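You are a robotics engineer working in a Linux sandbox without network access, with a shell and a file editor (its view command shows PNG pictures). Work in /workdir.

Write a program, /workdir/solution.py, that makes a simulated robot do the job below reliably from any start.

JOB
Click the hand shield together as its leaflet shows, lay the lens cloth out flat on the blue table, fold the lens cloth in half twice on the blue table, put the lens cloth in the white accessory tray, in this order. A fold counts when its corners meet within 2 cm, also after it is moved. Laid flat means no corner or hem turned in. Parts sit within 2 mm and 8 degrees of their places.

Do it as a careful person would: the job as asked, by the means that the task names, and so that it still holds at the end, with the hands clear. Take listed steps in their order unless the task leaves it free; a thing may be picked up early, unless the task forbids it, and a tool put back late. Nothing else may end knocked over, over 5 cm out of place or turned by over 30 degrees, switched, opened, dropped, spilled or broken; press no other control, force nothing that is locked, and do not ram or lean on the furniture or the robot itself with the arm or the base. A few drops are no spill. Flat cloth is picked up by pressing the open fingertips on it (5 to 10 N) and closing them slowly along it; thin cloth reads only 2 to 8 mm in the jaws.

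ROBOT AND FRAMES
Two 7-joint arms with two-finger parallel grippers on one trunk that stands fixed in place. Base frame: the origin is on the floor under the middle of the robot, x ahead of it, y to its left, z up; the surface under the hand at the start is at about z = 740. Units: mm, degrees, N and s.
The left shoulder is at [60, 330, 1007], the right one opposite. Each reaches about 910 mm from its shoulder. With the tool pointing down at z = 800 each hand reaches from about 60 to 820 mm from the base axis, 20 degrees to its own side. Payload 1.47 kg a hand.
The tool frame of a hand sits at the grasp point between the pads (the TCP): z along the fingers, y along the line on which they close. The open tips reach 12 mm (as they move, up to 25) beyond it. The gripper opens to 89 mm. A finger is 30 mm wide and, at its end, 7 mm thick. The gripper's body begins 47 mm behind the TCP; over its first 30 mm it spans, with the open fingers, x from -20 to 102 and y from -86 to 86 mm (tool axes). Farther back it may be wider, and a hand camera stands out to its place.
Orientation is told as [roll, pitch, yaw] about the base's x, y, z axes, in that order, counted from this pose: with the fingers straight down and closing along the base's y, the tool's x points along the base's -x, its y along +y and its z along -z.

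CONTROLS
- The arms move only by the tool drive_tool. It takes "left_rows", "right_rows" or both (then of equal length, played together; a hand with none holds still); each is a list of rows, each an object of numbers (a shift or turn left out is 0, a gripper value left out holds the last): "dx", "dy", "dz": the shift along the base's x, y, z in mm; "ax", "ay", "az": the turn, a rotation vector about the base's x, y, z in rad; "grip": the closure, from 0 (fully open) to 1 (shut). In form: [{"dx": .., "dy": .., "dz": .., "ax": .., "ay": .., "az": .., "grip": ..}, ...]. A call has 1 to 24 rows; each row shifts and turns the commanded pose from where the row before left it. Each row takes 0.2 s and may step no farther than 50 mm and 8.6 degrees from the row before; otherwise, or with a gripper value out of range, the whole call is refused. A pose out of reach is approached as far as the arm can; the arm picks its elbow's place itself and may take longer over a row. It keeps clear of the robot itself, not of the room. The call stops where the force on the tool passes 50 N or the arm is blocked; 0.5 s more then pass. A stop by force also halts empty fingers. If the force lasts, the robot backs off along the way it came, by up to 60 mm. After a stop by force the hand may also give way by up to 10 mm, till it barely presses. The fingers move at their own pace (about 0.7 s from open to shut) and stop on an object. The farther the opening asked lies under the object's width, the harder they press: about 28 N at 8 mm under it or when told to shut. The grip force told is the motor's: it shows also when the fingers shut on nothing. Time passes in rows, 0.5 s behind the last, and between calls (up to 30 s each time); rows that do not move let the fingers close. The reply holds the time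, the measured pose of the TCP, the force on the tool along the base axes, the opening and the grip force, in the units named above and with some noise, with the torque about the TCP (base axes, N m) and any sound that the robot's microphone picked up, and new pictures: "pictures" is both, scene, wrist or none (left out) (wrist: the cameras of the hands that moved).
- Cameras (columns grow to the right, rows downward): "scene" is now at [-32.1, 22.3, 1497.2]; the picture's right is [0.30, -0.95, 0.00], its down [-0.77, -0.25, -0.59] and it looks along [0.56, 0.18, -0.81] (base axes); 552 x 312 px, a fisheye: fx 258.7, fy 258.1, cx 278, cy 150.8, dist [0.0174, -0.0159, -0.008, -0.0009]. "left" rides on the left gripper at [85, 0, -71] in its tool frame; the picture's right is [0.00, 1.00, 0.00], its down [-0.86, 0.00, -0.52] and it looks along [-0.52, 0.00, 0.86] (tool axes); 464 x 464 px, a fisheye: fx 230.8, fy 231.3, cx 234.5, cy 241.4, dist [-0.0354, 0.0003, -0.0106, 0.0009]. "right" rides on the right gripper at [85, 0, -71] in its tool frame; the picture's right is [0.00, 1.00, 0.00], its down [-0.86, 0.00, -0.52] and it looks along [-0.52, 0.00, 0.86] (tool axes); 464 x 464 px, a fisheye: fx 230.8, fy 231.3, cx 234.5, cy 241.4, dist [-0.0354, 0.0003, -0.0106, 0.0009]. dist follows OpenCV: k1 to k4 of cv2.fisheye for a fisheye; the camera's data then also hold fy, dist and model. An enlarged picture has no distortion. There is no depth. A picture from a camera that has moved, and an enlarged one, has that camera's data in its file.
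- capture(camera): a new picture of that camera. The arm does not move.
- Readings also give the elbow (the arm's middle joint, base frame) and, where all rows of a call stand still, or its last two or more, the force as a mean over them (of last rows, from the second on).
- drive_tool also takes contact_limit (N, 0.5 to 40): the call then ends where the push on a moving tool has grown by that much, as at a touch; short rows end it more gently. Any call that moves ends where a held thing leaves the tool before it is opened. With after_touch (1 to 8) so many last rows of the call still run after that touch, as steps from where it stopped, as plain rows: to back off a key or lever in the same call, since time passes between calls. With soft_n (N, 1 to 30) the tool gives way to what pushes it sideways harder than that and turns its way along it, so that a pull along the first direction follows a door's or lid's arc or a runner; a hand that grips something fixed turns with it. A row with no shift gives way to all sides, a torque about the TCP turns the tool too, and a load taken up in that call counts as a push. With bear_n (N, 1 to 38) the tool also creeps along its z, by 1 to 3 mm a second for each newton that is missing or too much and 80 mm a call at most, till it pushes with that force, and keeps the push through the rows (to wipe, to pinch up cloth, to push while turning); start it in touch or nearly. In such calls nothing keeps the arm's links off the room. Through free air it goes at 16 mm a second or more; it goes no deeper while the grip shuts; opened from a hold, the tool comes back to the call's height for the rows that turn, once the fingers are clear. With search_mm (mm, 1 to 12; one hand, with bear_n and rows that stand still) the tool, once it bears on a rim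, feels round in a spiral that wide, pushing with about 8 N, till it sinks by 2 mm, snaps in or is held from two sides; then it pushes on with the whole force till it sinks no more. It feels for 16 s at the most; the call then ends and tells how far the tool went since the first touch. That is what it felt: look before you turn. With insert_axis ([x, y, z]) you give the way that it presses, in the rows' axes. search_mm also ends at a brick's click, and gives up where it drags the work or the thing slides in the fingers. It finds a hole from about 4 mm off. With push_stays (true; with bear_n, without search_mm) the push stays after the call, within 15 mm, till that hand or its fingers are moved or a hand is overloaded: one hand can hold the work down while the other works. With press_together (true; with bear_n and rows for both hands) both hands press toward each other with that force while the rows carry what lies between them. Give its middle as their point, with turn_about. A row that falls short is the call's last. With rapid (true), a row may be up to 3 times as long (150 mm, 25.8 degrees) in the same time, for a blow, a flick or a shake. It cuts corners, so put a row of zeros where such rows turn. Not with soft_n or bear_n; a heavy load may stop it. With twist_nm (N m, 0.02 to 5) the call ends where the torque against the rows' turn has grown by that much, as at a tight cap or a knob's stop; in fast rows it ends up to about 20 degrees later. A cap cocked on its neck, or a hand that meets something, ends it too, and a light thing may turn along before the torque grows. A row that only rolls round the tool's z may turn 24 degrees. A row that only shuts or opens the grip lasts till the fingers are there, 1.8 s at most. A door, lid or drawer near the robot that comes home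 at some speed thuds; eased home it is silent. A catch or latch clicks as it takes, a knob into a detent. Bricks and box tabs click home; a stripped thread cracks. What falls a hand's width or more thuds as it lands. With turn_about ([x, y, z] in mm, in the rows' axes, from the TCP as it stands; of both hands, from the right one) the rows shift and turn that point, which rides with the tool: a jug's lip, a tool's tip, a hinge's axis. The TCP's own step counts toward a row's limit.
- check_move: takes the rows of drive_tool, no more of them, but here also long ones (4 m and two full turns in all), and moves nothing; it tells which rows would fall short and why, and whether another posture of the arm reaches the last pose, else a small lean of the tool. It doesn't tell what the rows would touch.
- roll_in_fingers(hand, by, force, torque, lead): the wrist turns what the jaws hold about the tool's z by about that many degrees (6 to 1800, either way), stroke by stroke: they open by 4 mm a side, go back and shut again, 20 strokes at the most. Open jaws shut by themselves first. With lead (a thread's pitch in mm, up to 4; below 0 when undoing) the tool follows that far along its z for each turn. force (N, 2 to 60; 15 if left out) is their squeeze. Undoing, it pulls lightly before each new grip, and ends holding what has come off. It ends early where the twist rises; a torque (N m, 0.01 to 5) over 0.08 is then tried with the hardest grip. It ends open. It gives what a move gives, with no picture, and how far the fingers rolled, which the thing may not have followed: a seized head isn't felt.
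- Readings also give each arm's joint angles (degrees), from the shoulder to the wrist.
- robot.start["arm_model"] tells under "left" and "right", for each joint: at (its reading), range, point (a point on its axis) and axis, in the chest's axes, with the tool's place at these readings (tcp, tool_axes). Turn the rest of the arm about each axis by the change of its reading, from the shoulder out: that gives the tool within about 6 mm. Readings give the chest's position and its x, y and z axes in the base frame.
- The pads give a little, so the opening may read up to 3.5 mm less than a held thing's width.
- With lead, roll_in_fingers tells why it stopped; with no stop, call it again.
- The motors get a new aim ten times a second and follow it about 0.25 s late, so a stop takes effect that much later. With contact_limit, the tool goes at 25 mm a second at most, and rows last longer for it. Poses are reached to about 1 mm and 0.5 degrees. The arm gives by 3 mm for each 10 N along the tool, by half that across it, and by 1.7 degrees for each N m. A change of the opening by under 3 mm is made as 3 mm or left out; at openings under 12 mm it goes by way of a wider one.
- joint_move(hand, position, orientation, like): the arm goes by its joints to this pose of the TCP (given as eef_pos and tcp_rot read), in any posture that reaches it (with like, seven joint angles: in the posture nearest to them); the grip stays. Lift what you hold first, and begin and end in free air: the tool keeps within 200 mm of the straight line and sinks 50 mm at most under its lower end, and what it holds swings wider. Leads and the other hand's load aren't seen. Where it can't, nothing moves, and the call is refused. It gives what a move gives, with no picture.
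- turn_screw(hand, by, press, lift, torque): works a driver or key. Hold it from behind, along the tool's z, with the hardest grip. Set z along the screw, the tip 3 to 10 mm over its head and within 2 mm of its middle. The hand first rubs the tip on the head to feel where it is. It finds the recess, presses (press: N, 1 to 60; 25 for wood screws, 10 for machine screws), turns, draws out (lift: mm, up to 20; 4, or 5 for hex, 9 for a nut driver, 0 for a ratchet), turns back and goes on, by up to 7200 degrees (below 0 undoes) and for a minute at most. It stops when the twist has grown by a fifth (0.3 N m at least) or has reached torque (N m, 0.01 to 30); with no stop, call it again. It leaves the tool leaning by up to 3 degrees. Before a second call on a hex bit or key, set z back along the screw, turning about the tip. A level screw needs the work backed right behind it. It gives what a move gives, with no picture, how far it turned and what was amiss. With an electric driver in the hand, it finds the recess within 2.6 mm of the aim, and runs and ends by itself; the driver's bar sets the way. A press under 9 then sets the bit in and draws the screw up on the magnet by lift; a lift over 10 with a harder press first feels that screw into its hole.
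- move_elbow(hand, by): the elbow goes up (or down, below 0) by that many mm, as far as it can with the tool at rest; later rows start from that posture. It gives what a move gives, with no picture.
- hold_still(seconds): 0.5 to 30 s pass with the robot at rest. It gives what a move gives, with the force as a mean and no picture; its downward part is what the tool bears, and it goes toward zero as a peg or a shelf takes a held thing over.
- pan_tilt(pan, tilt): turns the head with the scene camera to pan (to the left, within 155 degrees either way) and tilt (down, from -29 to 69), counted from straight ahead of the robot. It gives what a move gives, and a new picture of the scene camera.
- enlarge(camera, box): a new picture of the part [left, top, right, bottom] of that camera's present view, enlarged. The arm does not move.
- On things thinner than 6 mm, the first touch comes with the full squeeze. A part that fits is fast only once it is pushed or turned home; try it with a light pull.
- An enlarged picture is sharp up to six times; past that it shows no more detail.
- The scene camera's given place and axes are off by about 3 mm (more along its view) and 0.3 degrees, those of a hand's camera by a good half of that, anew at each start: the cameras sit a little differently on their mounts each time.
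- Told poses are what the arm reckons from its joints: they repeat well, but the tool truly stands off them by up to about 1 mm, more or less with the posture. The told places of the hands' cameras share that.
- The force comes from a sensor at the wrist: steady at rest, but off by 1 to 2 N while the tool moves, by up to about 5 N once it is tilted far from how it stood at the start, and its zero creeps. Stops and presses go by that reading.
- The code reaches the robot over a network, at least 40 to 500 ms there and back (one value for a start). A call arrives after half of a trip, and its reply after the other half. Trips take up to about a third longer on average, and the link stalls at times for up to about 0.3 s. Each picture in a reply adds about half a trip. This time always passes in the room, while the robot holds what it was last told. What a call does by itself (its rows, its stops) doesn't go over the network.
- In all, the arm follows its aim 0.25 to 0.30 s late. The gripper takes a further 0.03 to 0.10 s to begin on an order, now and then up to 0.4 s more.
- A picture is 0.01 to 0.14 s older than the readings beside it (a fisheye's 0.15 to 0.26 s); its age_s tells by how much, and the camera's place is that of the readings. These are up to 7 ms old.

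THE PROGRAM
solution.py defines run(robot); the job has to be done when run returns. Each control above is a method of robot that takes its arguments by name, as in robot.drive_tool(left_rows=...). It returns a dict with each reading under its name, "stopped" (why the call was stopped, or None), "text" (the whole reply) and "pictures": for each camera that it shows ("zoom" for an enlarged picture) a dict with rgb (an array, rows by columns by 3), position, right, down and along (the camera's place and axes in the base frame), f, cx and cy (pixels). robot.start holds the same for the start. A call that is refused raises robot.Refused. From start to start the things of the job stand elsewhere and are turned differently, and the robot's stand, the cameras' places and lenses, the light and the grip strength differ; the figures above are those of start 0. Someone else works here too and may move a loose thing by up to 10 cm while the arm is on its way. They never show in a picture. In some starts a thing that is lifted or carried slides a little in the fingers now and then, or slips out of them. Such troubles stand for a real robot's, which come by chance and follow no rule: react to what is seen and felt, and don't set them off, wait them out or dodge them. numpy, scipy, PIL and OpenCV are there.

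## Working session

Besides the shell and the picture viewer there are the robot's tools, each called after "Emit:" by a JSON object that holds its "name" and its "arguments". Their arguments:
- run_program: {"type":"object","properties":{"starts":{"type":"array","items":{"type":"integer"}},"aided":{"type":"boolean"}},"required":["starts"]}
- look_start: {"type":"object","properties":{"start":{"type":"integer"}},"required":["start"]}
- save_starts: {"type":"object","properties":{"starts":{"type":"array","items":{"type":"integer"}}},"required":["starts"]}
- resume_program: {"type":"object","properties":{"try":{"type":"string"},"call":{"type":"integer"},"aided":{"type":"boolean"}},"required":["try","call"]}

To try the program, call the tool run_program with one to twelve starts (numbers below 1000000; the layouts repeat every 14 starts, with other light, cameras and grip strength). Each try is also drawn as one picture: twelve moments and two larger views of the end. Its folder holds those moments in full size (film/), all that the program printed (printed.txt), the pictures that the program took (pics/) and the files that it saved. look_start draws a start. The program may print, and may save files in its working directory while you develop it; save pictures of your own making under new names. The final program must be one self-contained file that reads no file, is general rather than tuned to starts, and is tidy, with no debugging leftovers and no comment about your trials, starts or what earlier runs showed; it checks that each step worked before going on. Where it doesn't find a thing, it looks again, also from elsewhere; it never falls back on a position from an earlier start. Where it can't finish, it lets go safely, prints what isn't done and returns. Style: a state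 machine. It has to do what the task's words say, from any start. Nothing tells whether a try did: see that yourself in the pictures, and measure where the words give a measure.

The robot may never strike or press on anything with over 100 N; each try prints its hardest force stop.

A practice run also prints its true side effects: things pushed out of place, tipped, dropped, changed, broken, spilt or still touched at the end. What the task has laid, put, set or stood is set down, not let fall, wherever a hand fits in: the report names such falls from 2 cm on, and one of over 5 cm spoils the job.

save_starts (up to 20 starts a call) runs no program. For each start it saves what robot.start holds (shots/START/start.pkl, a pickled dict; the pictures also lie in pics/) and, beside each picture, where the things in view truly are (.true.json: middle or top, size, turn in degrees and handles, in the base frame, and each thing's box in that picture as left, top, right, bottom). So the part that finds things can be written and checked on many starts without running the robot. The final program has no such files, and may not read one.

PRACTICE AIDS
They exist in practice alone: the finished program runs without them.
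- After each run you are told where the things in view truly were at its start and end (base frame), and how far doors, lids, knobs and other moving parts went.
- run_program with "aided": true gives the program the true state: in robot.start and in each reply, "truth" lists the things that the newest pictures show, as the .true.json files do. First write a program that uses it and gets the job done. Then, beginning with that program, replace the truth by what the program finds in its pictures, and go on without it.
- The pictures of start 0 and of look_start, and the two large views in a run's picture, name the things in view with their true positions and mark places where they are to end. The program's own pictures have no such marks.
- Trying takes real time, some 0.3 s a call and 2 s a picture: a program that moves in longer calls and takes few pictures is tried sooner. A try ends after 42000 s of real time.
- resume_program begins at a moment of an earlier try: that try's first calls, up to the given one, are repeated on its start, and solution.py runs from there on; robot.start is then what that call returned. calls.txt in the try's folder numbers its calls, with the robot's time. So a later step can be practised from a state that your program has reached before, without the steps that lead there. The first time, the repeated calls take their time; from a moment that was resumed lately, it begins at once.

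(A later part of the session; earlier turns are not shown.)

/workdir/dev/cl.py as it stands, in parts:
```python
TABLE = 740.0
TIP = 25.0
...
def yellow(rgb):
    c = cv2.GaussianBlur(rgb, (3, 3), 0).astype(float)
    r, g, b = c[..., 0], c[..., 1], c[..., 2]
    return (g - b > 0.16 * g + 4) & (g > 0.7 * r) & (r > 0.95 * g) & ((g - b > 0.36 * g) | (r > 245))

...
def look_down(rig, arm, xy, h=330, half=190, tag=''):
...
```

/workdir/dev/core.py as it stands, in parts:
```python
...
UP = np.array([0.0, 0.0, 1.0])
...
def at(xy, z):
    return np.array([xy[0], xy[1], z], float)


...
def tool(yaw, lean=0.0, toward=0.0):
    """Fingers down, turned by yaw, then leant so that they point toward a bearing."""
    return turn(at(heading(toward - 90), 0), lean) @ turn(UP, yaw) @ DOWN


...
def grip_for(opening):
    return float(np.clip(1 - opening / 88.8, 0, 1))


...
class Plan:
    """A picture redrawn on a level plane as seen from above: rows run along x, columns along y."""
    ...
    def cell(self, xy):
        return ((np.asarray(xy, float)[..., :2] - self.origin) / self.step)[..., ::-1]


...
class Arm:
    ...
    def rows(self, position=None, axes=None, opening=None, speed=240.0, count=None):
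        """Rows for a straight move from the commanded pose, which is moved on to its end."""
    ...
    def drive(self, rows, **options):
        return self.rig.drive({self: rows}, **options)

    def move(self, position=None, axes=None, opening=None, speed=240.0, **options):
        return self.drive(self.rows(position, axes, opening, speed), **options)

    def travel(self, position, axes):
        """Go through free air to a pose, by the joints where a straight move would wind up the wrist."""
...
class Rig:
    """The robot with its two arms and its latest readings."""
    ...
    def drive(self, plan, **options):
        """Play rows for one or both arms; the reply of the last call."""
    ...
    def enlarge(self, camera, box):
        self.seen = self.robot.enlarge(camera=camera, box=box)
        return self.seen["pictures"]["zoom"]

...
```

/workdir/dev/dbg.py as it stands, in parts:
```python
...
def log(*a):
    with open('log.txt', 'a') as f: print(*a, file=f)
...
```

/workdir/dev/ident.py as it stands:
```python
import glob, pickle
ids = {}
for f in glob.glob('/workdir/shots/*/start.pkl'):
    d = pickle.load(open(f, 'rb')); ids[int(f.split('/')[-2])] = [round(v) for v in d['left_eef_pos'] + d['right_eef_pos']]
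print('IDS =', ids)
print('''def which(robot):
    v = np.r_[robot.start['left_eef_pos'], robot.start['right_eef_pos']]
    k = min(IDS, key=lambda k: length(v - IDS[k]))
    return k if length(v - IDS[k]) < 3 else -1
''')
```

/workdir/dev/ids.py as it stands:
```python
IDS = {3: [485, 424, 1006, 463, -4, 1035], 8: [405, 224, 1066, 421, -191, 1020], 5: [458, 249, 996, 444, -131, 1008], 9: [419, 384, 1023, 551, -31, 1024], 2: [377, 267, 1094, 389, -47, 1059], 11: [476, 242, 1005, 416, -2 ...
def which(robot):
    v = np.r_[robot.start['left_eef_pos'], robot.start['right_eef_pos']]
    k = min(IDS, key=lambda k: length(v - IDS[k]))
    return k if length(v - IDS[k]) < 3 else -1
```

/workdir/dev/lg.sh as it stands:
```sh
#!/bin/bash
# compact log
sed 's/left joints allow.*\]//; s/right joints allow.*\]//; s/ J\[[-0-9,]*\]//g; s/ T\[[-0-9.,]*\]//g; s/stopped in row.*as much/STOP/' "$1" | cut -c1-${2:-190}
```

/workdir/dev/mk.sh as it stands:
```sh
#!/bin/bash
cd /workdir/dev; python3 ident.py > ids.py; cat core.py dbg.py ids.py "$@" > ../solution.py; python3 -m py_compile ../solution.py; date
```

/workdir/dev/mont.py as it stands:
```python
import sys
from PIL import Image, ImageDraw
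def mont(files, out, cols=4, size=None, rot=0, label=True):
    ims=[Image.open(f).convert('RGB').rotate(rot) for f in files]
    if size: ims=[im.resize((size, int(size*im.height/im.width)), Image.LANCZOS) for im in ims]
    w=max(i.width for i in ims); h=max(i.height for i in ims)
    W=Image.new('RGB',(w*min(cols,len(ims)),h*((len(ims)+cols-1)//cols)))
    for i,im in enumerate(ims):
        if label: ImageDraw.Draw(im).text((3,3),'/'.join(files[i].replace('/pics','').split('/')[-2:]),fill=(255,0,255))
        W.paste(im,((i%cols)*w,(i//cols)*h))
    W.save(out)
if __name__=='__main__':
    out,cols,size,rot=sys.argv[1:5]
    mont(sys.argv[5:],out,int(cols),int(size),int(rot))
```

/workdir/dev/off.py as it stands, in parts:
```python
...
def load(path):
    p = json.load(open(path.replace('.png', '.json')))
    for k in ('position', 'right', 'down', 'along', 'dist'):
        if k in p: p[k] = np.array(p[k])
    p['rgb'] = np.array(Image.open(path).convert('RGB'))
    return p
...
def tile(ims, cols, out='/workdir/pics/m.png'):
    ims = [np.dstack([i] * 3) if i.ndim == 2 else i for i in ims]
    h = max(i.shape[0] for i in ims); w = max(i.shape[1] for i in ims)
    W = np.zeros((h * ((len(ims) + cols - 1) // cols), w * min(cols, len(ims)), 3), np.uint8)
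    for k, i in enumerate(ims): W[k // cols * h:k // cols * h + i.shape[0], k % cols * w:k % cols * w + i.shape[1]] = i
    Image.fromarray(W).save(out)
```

View /workdir/pics/m.png

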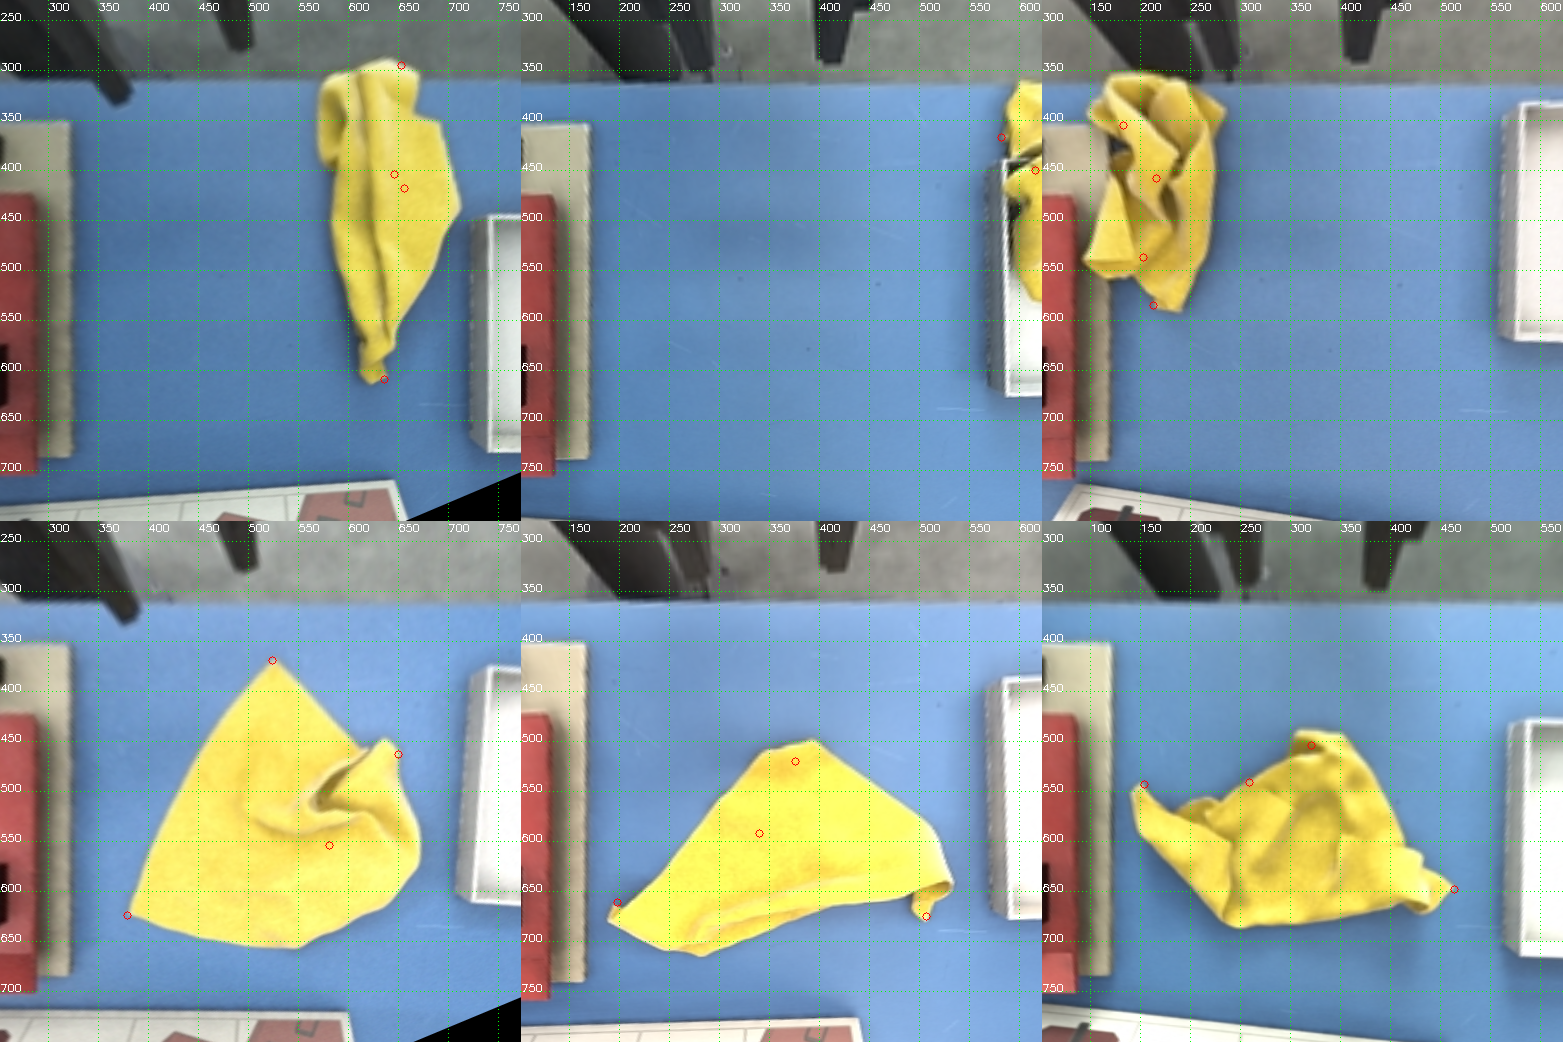

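```bash
cd /workdir/dev && cat > e6.py <<'E'
def run(robot):
    rig = Rig(robot); L, R = rig.left, rig.right
    spots = [(470, 505), (520, 470), (575, 440), (590, 490), (425, 525), (500, 480), (560, 455), (600, 425), (460, 520), (540, 470), (590, 470), (440, 515)]
    tests = [(20, 6, 0, 180), (20, 6, 1, 180), (20, 10, 1, 180), (30, 6, 0, 180), (30, 6, 1, 180), (20, 6, 2, 180), (14, 8, 1, 225), (20, 6, 1, 225), (20, 3, 1, 180), (40, 8, 1, 180), (26, 8, 2, 225), (26, 8, 1, 135)]
    ims = []
    for n, (xy, (opening, force, mode, yaw)) in enumerate(zip(spots, tests)):
        log('TEST', n, opening, force, mode, yaw)
        Rr = tool(yaw); P = at(xy, TABLE + TIP)
        if n == 0: L.travel(P + 70 * UP, Rr)
        L.drive(L.rows(P + 25 * UP, Rr, opening) + L.rows(P + 5 * UP))
        if mode == 0:
            L.move(P - 8 * UP, contact_limit=3)
            L.drive([{'grip': 1.0}, {}], bear_n=force)
        elif mode == 1:
            L.drive([{}, {}], bear_n=force)
            L.drive([{'grip': 1.0}, {}], bear_n=force)
        else:
            L.drive([{}, {}], bear_n=force)
            m = math.ceil(opening / 3.2)
            L.drive([{'grip': grip_for(opening * (1 - (i + 1) / m)), 'dx': 0.05 * (-1) ** i} for i in range(m)] + [{'grip': 1.0}, {}], bear_n=force)
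        w = L.opening
        L.move(L.aim + 14 * UP)
        log('RESULT', n, opening, force, mode, yaw, '->', w, L.opening)
        ims.append(rig.enlarge('left', [170, 230, 300, 350])['rgb'])
        L.move(P + 2 * UP)
        L.drive([{}, {'grip': grip_for(opening)}, {}], bear_n=3)
        L.move(P + 25 * UP)
        ims.append(rig.enlarge('left', [130, 180, 340, 380])['rgb'])
    look_down(rig, L, [490, 510], 350, 210, tag='2')
E
./mk.sh cl.py e6.py
```

```text
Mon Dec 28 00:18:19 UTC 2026
```

Emit:
{"name": "resume_program", "arguments": {"try": "009_start6", "call": 28, "aided": true}}

```text
start 6: the program crashed; ended at 218 s after 110 calls; force stops 0; side effects: none; picture: runs/010_start6/film.png
truly, at the start (base frame, mm): clear cover glass middle [640.0, 12.0, 759.0], turned -90.0 degrees; dark green filter glass middle [560.0, 12.0, 759.0], turned -90.0 degrees; clear cover glass middle [480.0, 12.0, 759.0], turned -90.0 degrees; yellow glass retainer middle [393.0, -8.0, 756.0], turned -116.0 degrees; black shield grip middle [384.0, 205.0, 771.0], turned 0.0 degrees; lens cloth middle [473.0, 495.0, 757.0], its own corners [[467.0, 591.0, 741.0], [525.0, 494.0, 741.0], [419.0, 394.0, 741.0], [456.0, 422.0, 752.0]], 17% lying open; blue table top [670.0, 490.0, 740.0], turned -90.0 degrees; white accessory tray top [501.0, 779.0, 744.0], turned -111.0 degrees; short kitting board middle [520.0, 130.0, 749.0], turned -90.0 degrees; hand shield middle [554.0, 208.0, 766.0], turned -90.0 degrees
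truly, at the end (base frame, mm): clear cover glass middle [640.0, 12.0, 759.0], turned -90.0 degrees; dark green filter glass middle [560.0, 12.0, 759.0], turned -90.0 degrees; clear cover glass middle [480.0, 12.0, 759.0], turned -90.0 degrees; yellow glass retainer middle [393.0, -8.0, 756.0], turned -116.0 degrees; black shield grip middle [385.0, 205.0, 771.0], turned 0.0 degrees; lens cloth middle [542.0, 537.0, 747.0], its own corners [[557.0, 583.0, 741.0], [641.0, 381.0, 744.0], [367.0, 482.0, 741.0], [469.0, 645.0, 743.0]], 64% lying open; blue table top [670.0, 490.0, 740.0], turned -90.0 degrees; white accessory tray top [502.0, 825.0, 744.0], turned -94.0 degrees; short kitting board middle [520.0, 130.0, 749.0], turned -90.0 degrees; hand shield middle [554.0, 208.0, 766.0], turned -90.0 degrees; shield leaflet middle [817.0, 388.0, 873.0], turned -90.0 degrees; white accessory tray middle [502.0, 825.0, 755.0], turned -94.0 degrees
Traceback (most recent call last):
  File "solution.py", line 502, in run
    look_down(rig, L, [490, 510], 350, 210, tag='2')
    ~~~~~~~~~^^^^^^^^^^^^^^^^^^^^^^^^^^^^^^^^^^^^^^^
  File "solution.py", line 413, in look_down
    pic = rig.close_up(arm, square(xy, half, TABLE)); t = ct(rig.seen, tag)
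  File "solution.py", line 320, in close_up
    return self.enlarge(arm.name, box_round(self.lens(arm), points))
                                            ~~~~~~~~~^^^^^
  File "solution.py", line 315, in lens
    r, lens = arm.axes, self.lenses[arm.name]
                        ~~~~~~~~~~~^^^^^^^^^^
KeyError: 'left'
```

```bash
cd /workdir; grep RESULT runs/010_start6/log.txt; dev/lg.sh runs/010_start6/log.txt 150 | sed -n '1,60p'; python3 dev/mont.py pics/m.png 6 270 0 $(ls runs/010_start6/pics/*zoom.png | tail -n 24)
```

```text
RESULT 0 20 6 0 180 -> 1.2 1.2
RESULT 1 20 6 1 180 -> 0.7 0.0
RESULT 2 20 10 1 180 -> 0.0 0.0
RESULT 3 30 6 0 180 -> 1.6 1.6
RESULT 4 30 6 1 180 -> 2.1 2.1
RESULT 5 20 6 2 180 -> 1.2 0.7
RESULT 6 14 8 1 225 -> 0.0 0.0
RESULT 7 20 6 1 225 -> 2.1 1.6
RESULT 8 20 3 1 180 -> 0.0 0.0
RESULT 9 40 8 1 180 -> 2.3 2.3
RESULT 10 26 8 2 225 -> 2.1 2.1
RESULT 11 26 8 1 135 -> 0.0 0.0
TEST 0 20 6 0 180
t60.5 l [470.5,504.7,835.5] [0.1,0.1,-179.9] F[-0.3,-0.3,0.1] w29.7/0.1 r [321.0,172.0,1024.5] [0.1,0.2,-119.3] F[0.1,-0.4,0.0] w29.9/0.0  stops so fa
t61.7 l [470.4,504.7,770.5] [0.0,0.1,-179.9] F[0.1,-0.1,0.2] w19.6/0.0  stops so far: 1
t62.9 l [470.8,504.4,766.6] [0.0,0.1,-179.9] F[0.2,-0.2,0.5] w19.6/0.0 STOP stops so far: 1
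t68.9 l [472.1,505.2,765.6] [0.1,0.0,-179.8] F[-0.9,-0.4,6.2] w1.2/6.3  stops so far: 1
t69.9 l [470.4,504.2,777.3] [0.2,-0.1,-179.8] F[0.2,-0.2,0.3] w1.2/5.7  stops so far: 1
RESULT 0 20 6 0 180 -> 1.2 1.2
t71.0 l [468.9,504.7,765.7] [0.2,-0.1,-179.8] F[0.0,-0.4,3.3] w1.2/6.3  stops so far: 1
t72.4 l [468.8,504.2,766.3] [0.1,0.0,-179.8] F[0.3,-0.7,3.0] w19.6/0.0  stops so far: 1
t73.2 l [469.0,504.8,788.6] [0.2,-0.1,-179.8] F[0.0,0.2,0.2] w20.0/0.2  stops so far: 1
TEST 1 20 6 1 180
t74.8 l [519.6,470.1,769.5] [0.2,-0.1,-179.8] F[0.0,0.0,0.1] w20.0/0.1  stops so far: 1
t75.9 l [520.2,470.1,766.2] [0.1,0.0,-179.8] F[-0.7,-0.5,4.3] w20.0/0.0  stops so far: 1
t81.7 l [521.1,470.6,765.4] [0.0,0.3,-179.8] F[-0.9,-0.4,5.9] w0.7/1.3  stops so far: 1
t82.6 l [519.5,470.0,775.5] [0.0,0.2,-179.8] F[0.0,-0.2,0.2] w0.0/0.0  stops so far: 1
RESULT 1 20 6 1 180 -> 0.7 0.0
t83.6 l [519.4,469.4,765.7] [0.0,0.3,-179.8] F[0.9,-0.1,4.0] w0.0/0.0  stops so far: 1
t85.0 l [518.7,469.5,766.2] [0.3,-0.1,-179.9] F[0.0,-0.4,3.2] w19.6/0.1  stops so far: 1
t85.9 l [518.8,470.4,788.7] [0.3,-0.1,-179.9] F[-0.2,-0.2,0.2] w20.0/0.0  stops so far: 1
TEST 2 20 10 1 180
t88.1 l [574.0,440.4,768.7] [-0.4,0.1,179.8] F[0.1,0.0,0.4] w20.0/0.1  stops so far: 1
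t89.1 l [575.6,440.9,766.2] [-0.3,0.3,179.7] F[-2.0,-0.9,10.4] w20.0/0.4  stops so far: 1
t90.8 l [576.3,439.5,765.4] [-0.2,0.5,179.9] F[-0.4,-2.1,9.5] w0.0/22.4  stops so far: 1
t91.6 l [573.6,441.3,773.6] [-0.2,0.3,179.9] F[0.1,-0.2,0.0] w0.0/23.2  stops so far: 1
RESULT 2 20 10 1 180 -> 0.0 0.0
t92.7 l [574.6,441.5,765.2] [-0.2,0.6,179.9] F[0.9,-0.7,6.2] w0.0/23.0  stops so far: 1
t94.1 l [573.5,441.8,766.6] [0.0,0.3,179.8] F[0.6,-0.1,4.1] w19.6/0.1  stops so far: 1
t95.7 l [574.1,438.6,788.1] [0.0,0.2,179.9] F[0.0,-0.1,0.2] w20.0/0.0  stops so far: 1
TEST 3 30 6 0 180
t97.1 l [589.5,489.8,768.4] [-0.5,-0.1,180.0] F[0.1,-0.4,0.5] w29.9/0.1  stops so far: 1
t98.2 l [589.3,488.8,766.3] [-0.5,-0.1,179.9] F[0.1,-0.1,0.5] w29.9/0.0 STOP stops so far: 1
t99.7 l [591.0,489.0,768.9] [-0.3,0.0,180.0] F[-1.0,-0.2,7.1] w1.6/27.8  stops so far: 1
t100.5 l [589.5,489.1,778.2] [-0.3,-0.1,180.0] F[0.2,-0.5,0.1] w1.6/27.4  stops so far: 1
RESULT 3 30 6 0 180 -> 1.6 1.6
t101.5 l [591.0,489.5,768.2] [-0.4,0.4,179.9] F[-1.4,-1.6,8.7] w1.6/27.6  stops so far: 1
t103.0 l [588.8,489.5,765.9] [-0.1,0.0,179.9] F[0.1,-0.5,2.6] w29.7/0.0  stops so far: 1
t103.8 l [588.8,490.4,789.0] [-0.1,0.0,179.9] F[-0.2,-0.4,0.0] w29.7/0.1  stops so far: 1
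TEST 4 30 6 1 180
t106.5 l [425.5,525.3,768.9] [-0.1,-0.2,-179.7] F[-0.1,-0.3,0.2] w29.7/0.1  stops so far: 1
t107.5 l [426.2,525.4,766.1] [-0.1,-0.1,-179.7] F[-0.8,-0.9,5.0] w29.7/0.1  stops so far: 1
t113.3 l [426.8,525.8,765.8] [-0.3,0.0,-179.7] F[-0.7,-1.1,6.7] w2.1/3.1  stops so far: 1
t114.2 l [425.9,525.5,776.3] [-0.2,0.0,-179.8] F[0.1,-0.5,0.3] w2.1/3.7  stops so far: 1
RESULT 4 30 6 1 180 -> 2.1 2.1
t115.2 l [425.0,525.0,765.8] [-0.3,0.0,-179.8] F[0.0,-0.4,5.2] w2.1/3.4  stops so far: 1
t116.6 l [424.1,524.4,766.1] [-0.1,-0.2,-179.8] F[-0.1,-0.6,3.5] w29.9/0.0  stops so far: 1
t118.2 l [424.0,525.8,788.9] [-0.1,-0.2,-179.8] F[0.2,-0.5,0.4] w29.9/0.0  stops so far: 1
TEST 5 20 6 2 180
t120.4 l [499.0,480.6,769.0] [-0.1,-0.1,-180.0] F[0.2,-0.3,0.1] w20.0/0.1  stops so far: 1
t121.4 l [498.8,481.3,766.2] [0.0,0.0,-180.0] F[-1.1,-1.2,6.0] w20.0/0.4  stops so far: 1
t129.6 l [499.2,481.1,765.7] [-0.1,0.2,-179.9] F[-0.1,-1.0,6.0] w1.2/1.1  stops so far: 1
t130.5 l [498.1,480.7,776.2] [-0.1,0.0,-179.9] F[0.3,-0.3,0.0] w0.7/0.1  stops so far: 1
RESULT 5 20 6 2 180 -> 1.2 0.7
t131.5 l [499.6,480.0,765.7] [-0.1,0.1,-179.9] F[0.5,-0.2,2.1] w0.7/0.2  stops so far: 1
t133.0 l [499.7,480.4,766.2] [-0.2,0.2,-179.9] F[0.2,0.3,4.1] w19.6/0.1  stops so far: 1
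t134.6 l [499.7,478.7,788.8] [-0.1,0.1,-179.9] F[0.2,-0.3,0.1] w20.0/0.1  stops so far: 1
TEST 6 14 8 1 225
t136.8 l [560.0,453.9,769.0] [0.0,-0.2,-135.4] F[0.1,0.0,0.5] w14.0/0.1  stops so far: 1
t137.8 l [561.3,453.8,766.1] [0.2,-0.1,-135.4] F[-1.7,-0.7,7.2] w14.0/0.0  stops so far: 1
t139.5 l [561.6,454.6,765.4] [0.3,0.1,-135.0] F[-1.5,-0.1,8.5] w0.0/22.8  stops so far: 1
t140.3 l [559.7,453.8,774.7] [0.2,-0.1,-135.1] F[0.2,-0.4,0.1] w0.0/22.5  stops so far: 1
```

View /workdir/pics/m.png

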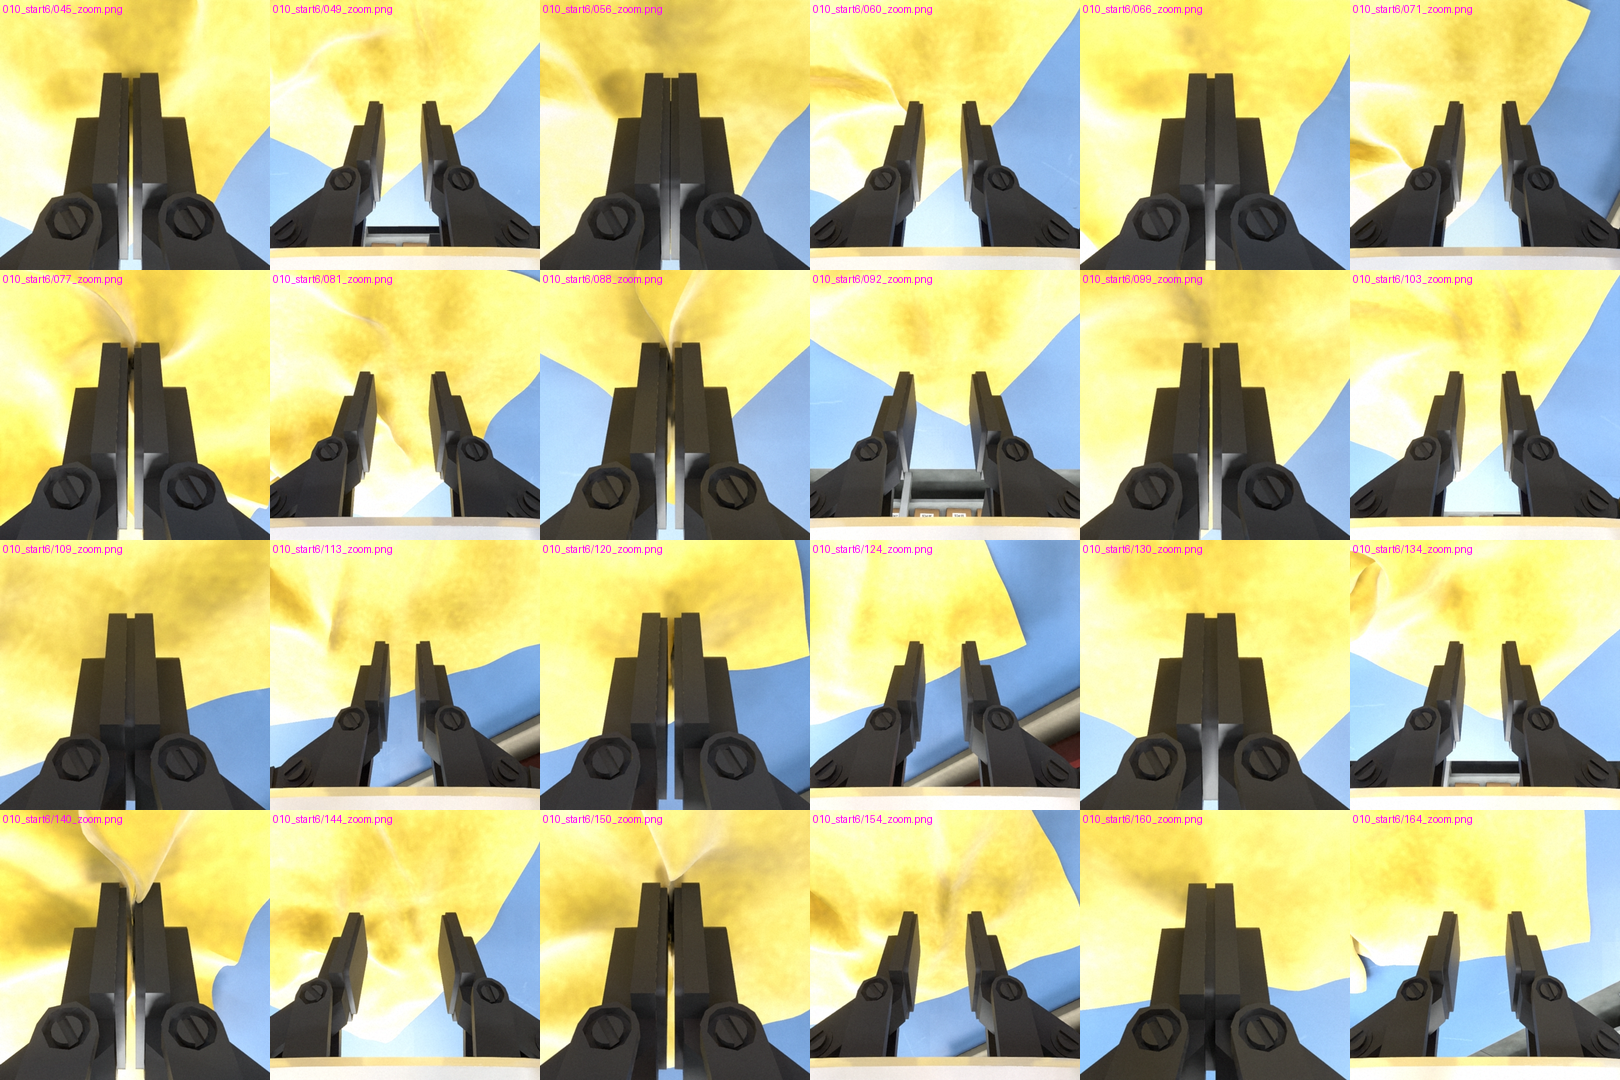

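```bash
cd /workdir && grep -A4 TEST runs/010_start6/log.txt | sed 's/ J\[[-0-9,]*\]//g; s/stops so far.*//; s/ T\[[-0-9.,]*\]//g' | tail -n 36 | cut -c1-110; for s in 0 1 3 4 5 6 7 8 11; do echo == $s; grep -B1 -A2 "touch at" runs/009_start$s/log.txt | sed 's/ J\[[-0-9,]*\]//g; s/stop.*//; s/ T\[[-0-9.,]*\]//g; s/ \[[-0-9.,]*\] \[[-0-9.,]*\]//g' | grep -v touch | tr '\n' ' ' | cut -c1-400; echo; done; sed -n '/def cloth_exp/,/def asm_exp/p' dev/e4.py | head -70
```

```text
--
TEST 6 14 8 1 225
t136.8 l [560.0,453.9,769.0] [0.0,-0.2,-135.4] F[0.1,0.0,0.5] w14.0/0.1  
t137.8 l [561.3,453.8,766.1] [0.2,-0.1,-135.4] F[-1.7,-0.7,7.2] w14.0/0.0  
t139.5 l [561.6,454.6,765.4] [0.3,0.1,-135.0] F[-1.5,-0.1,8.5] w0.0/22.8  
t140.3 l [559.7,453.8,774.7] [0.2,-0.1,-135.1] F[0.2,-0.4,0.1] w0.0/22.5  
--
TEST 7 20 6 1 225
t145.2 l [599.2,425.1,768.8] [-0.3,0.1,-135.1] F[0.2,-0.3,0.2] w20.0/0.0  
t146.3 l [599.8,425.5,766.4] [-0.2,0.2,-135.1] F[-1.1,-0.3,4.3] w20.0/0.1  
t152.1 l [600.4,425.1,765.6] [0.0,0.0,-135.2] F[-1.3,0.2,5.7] w2.1/4.7  
t153.0 l [598.9,424.9,776.1] [-0.1,-0.1,-135.2] F[0.1,-0.5,0.3] w1.6/4.6  
--
TEST 8 20 3 1 180
t158.7 l [459.1,519.9,768.3] [-0.1,0.1,-180.0] F[0.0,-0.5,0.3] w19.6/0.0  
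t159.7 l [459.7,520.1,766.3] [-0.1,0.1,-180.0] F[-0.2,-0.4,2.6] w19.6/0.1  
t165.6 l [459.6,519.9,765.7] [-0.1,0.1,-180.0] F[-0.2,-0.5,3.0] w0.0/1.0  
t166.5 l [459.3,519.8,777.5] [-0.1,0.1,-179.9] F[0.0,-0.4,0.4] w0.0/0.1  
--
TEST 9 40 8 1 180
t172.0 l [538.8,470.1,768.9] [-0.1,-0.3,-179.9] F[0.1,-0.6,0.5] w40.0/0.1  
t173.0 l [539.5,470.3,765.1] [-0.1,-0.1,-179.9] F[-0.3,-0.3,5.1] w40.0/0.1  
t178.9 l [540.9,470.5,765.4] [-0.3,0.3,-179.9] F[1.1,-0.3,7.8] w2.3/6.0  
t180.5 l [538.8,469.2,774.0] [0.0,-0.2,-179.9] F[-0.1,-0.8,0.4] w2.3/6.8  
--
TEST 10 26 8 2 225
t186.2 l [590.1,469.9,768.5] [0.1,-0.2,-134.9] F[0.0,-0.7,0.8] w26.5/0.1  
t187.2 l [590.8,470.0,766.0] [0.1,0.0,-134.9] F[-1.4,-1.0,6.6] w26.5/0.4  
t196.1 l [591.2,471.5,765.4] [0.2,0.2,-135.0] F[-1.8,0.2,8.8] w2.1/9.1  
t197.0 l [589.9,470.0,774.8] [0.0,-0.4,-135.0] F[0.2,-0.5,0.2] w2.1/9.4  
--
TEST 11 26 8 1 135
t203.7 l [439.9,515.3,769.2] [-0.3,0.0,134.9] F[0.1,-0.5,0.4] w26.0/0.1  
t204.7 l [441.4,515.5,766.2] [-0.4,0.1,134.9] F[-1.5,-0.8,8.2] w26.0/1.1  
t210.5 l [441.3,515.1,765.4] [-0.6,0.0,134.7] F[-0.9,-2.2,8.2] w0.0/6.9  
t211.4 l [440.4,514.8,775.8] [-0.5,-0.1,134.8] F[0.2,-0.2,0.5] w0.0/6.7  
== 0
t20.2 l F[0.0,0.1,1.4] w22.0/0.0  t22.2 l F[-1.3,-0.6,5.7] w1.4/27.8   t26.0 l F[-0.2,-0.1,0.3] w1.1/27.9   -- t39.5 r F[-0.5,0.7,-0.8] w20.2/0.1  t45.4 r F[-0.9,-1.2,6.4] w0.0/0.7   missed 

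== 1
t15.4 l F[0.5,0.1,1.1] w22.0/0.0  t17.1 l F[-1.2,0.2,6.9] w1.5/27.6   t20.8 l F[0.3,0.3,0.0] w1.5/28.1   -- t31.1 r F[0.3,0.6,1.5] w19.6/0.7  t36.8 r F[0.2,-0.3,5.8] w0.0/0.0   missed 

== 3
t19.5 l F[0.0,0.0,0.7] w21.8/0.1  t20.7 l F[-0.2,0.1,4.3] w1.9/27.6   t24.9 l F[-0.1,0.0,-0.4] w1.9/28.1   -- t36.8 r F[0.0,0.0,0.3] w20.0/0.1  t42.6 r F[0.2,-0.5,5.8] w1.1/6.0   t46.1 l F[-0.4,0.0,-0.1] w1.9/28.1 r F[0.1,-0.4,-0.6] w1.1/5.7   

== 4
t14.8 l F[-0.3,-0.1,1.4] w22.0/0.1  t16.6 l F[0.1,0.0,4.8] w1.2/28.4   t19.9 l F[0.2,0.3,-0.2] w0.8/27.9   -- t30.6 r F[0.2,0.2,0.6] w20.0/0.1  t36.4 r F[-0.3,-1.1,6.1] w1.2/3.8   t39.5 l F[0.3,-0.3,-0.2] w0.8/27.5 r F[0.1,0.0,0.0] w0.0/0.1  

== 5
t16.0 l F[0.3,-0.4,0.4] w22.1/0.0  t22.0 l F[-1.1,0.2,6.7] w2.8/3.0   t23.9 l F[-0.1,-0.3,-0.4] w0.0/22.7  -- t38.2 r F[-0.1,0.1,1.9] w19.6/0.1  t44.2 r F[-1.2,-0.2,6.5] w2.0/6.7   t48.1 l F[0.5,-0.5,0.1] w0.0/22.7 r F[-0.3,0.1,0.0] w2.0/5.9   

== 6
t16.8 l F[-0.2,0.0,0.8] w22.1/0.1  t18.9 l F[-1.6,-0.9,6.5] w1.6/28.2   t23.1 l F[0.0,0.1,0.2] w1.6/27.8   -- t34.0 r F[1.0,-0.2,0.3] w19.6/0.3  t39.8 r F[0.3,-2.1,5.9] w2.1/6.8   t43.5 l F[-0.2,-0.4,-0.2] w1.6/27.6 r F[0.6,-0.2,-0.5] w1.6/7.4   

== 7
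t15.3 l F[0.1,-0.1,1.2] w22.0/0.0  t16.8 l F[-0.8,0.7,6.7] w7.3/16.5   t20.7 l F[0.0,0.4,-0.4] w2.0/27.4   -- t31.5 r F[0.5,-0.2,1.0] w19.6/0.1  t33.1 r F[-0.7,-1.1,5.8] w0.0/22.3   missed 

== 8
t16.3 l F[0.4,0.1,1.3] w22.0/0.2  t18.2 l F[0.8,-0.6,6.6] w2.1/27.9   t22.5 l F[0.4,-0.1,-0.1] w2.1/27.8   -- t33.0 r F[0.2,-0.1,1.1] w19.6/0.1  t38.9 r F[-0.7,-0.4,5.5] w2.1/5.4   t42.4 l F[0.2,-0.2,0.0] w2.1/28.0 r F[0.0,0.0,-0.2] w2.1/5.7   

== 11
t15.3 l F[0.3,0.1,0.3] w22.1/0.3  t16.9 l F[-1.1,0.3,6.2] w1.9/27.7   t21.1 l F[0.0,-0.1,0.1] w1.9/27.8   -- t32.8 r F[0.0,0.2,1.0] w19.5/0.0  t38.6 r F[-0.9,-0.1,5.6] w1.6/9.9   t41.2 l F[0.8,-3.4,-0.7] w1.9/27.8 r F[-0.7,3.5,-0.7] w1.9/10.3   

def cloth_exp(rig, opening, across, inset, bear):
    L, R = rig.left, rig.right
    t = ct(rig.robot.start); c = np.array(t['own_corners'][0]); m = np.array(t['centre'])
    side = frame([.55, .83, -.12], np.array([-.83, .55, 0]))
    if side[2, 0] < 0: side = side @ turn(UP, 180)
    R.travel([360, 60, 1035], side)
    pic, t = overhead(rig, L, m, tag='0')
    plan = Plan(pic, c, 30, 742, .5); mask = yellow(plan.rgb) & (np.hypot(plan.x - c[0], plan.y - c[1]) < 22)
    d = unit([plan.x[mask].mean() - c[0], plan.y[mask].mean() - c[1]])
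    g = c[:2] + d * inset
    yaw = 180 + wrap(bearing(d) + (0 if across else 90) - 180, 180)
    log('corner', c, d, yaw)
    Rg = tool(yaw)
    L.travel(at(g, 850), Rg)
    L.move(at(g, 772), opening=opening)
    L.move(at(g, 750), contact_limit=6)
    rig.enlarge('left', [130, 200, 340, 380])
    rows = [dict(grip=grip_for(o), dx=.01) for o in np.linspace(opening, 0, 5)[1:]] + [{'dx': .01}] * 2
    L.drive(rows, **({'bear_n': 7} if bear else {}))
    rig.enlarge('left', [130, 200, 340, 380])
    L.drive(L.rows(at(g, 900)) + L.rows([500, 290, 1200]))
    if L.opening < 0.3: log('missed'); rig.capture('scene'); ct(rig.seen); return
    for k in range(4):
        if k: L.move(axes=tool(yaw + (1 if yaw < 180 else -1) * 50 * k))
        pic = rig.close_up(R, np.r_[square([500, 290], 110, 1200), square([500, 290], 110, 760)]); keep('hang%d' % k, (pic, ct(rig.seen), L.position, L.axes))
    L.drive(L.rows([645, 320, 1130]) + L.rows([600, 320, 950]) + L.rows([420, 320, 785]))
    L.drive(L.rows(opening=30) + L.rows([420, 320, 860]))
    overhead(rig, L, [560, 320], tag='1')
def asm_exp(rig):
```

```bash
cd /workdir
python3 - <<'E'
import sys; sys.path.insert(0,'/workdir/dev')
from off import *
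exec(open('/workdir/dev/cl.py').read())
def cm(plan):
    c = cv2.GaussianBlur(plan.rgb, (3, 3), 0).astype(float)
    strong = ndimage.binary_opening(yellow(plan.rgb) & plan.seen, iterations=2)
    lab, n = ndimage.label(strong); strong = lab == 1 + np.argmax(ndimage.sum(strong, lab, range(1, n + 1)))
    weak = (c[..., 0] - c[..., 2] > 4) & (c[...,1] > .7*c[...,0])
    m = ndimage.binary_dilation(strong, iterations=int(6/plan.step), mask=weak | strong)
    return ndimage.binary_fill_holes(m)
ims=[]
for s in (0,1,3,4,6,7,8,11):
    pic,t,xy=pickle.load(open(f'runs/009_start{s}/over_1.pkl','rb'))
    P=Plan(pic,xy,130,742,.65); im=P.rgb.copy(); m=cm(P)
    cv2.drawContours(im,cv2.findContours(m.astype(np.uint8), cv2.RETR_EXTERNAL, cv2.CHAIN_APPROX_NONE)[0],-1,(255,0,0),1)
    for k,c in enumerate(t['own_corners']):
        q=P.cell(c); cv2.circle(im,tuple(int(v) for v in q),4,(255,0,255),1)
    ims.append(im)
tile(ims,4)
E
```

```text
(no output)
```

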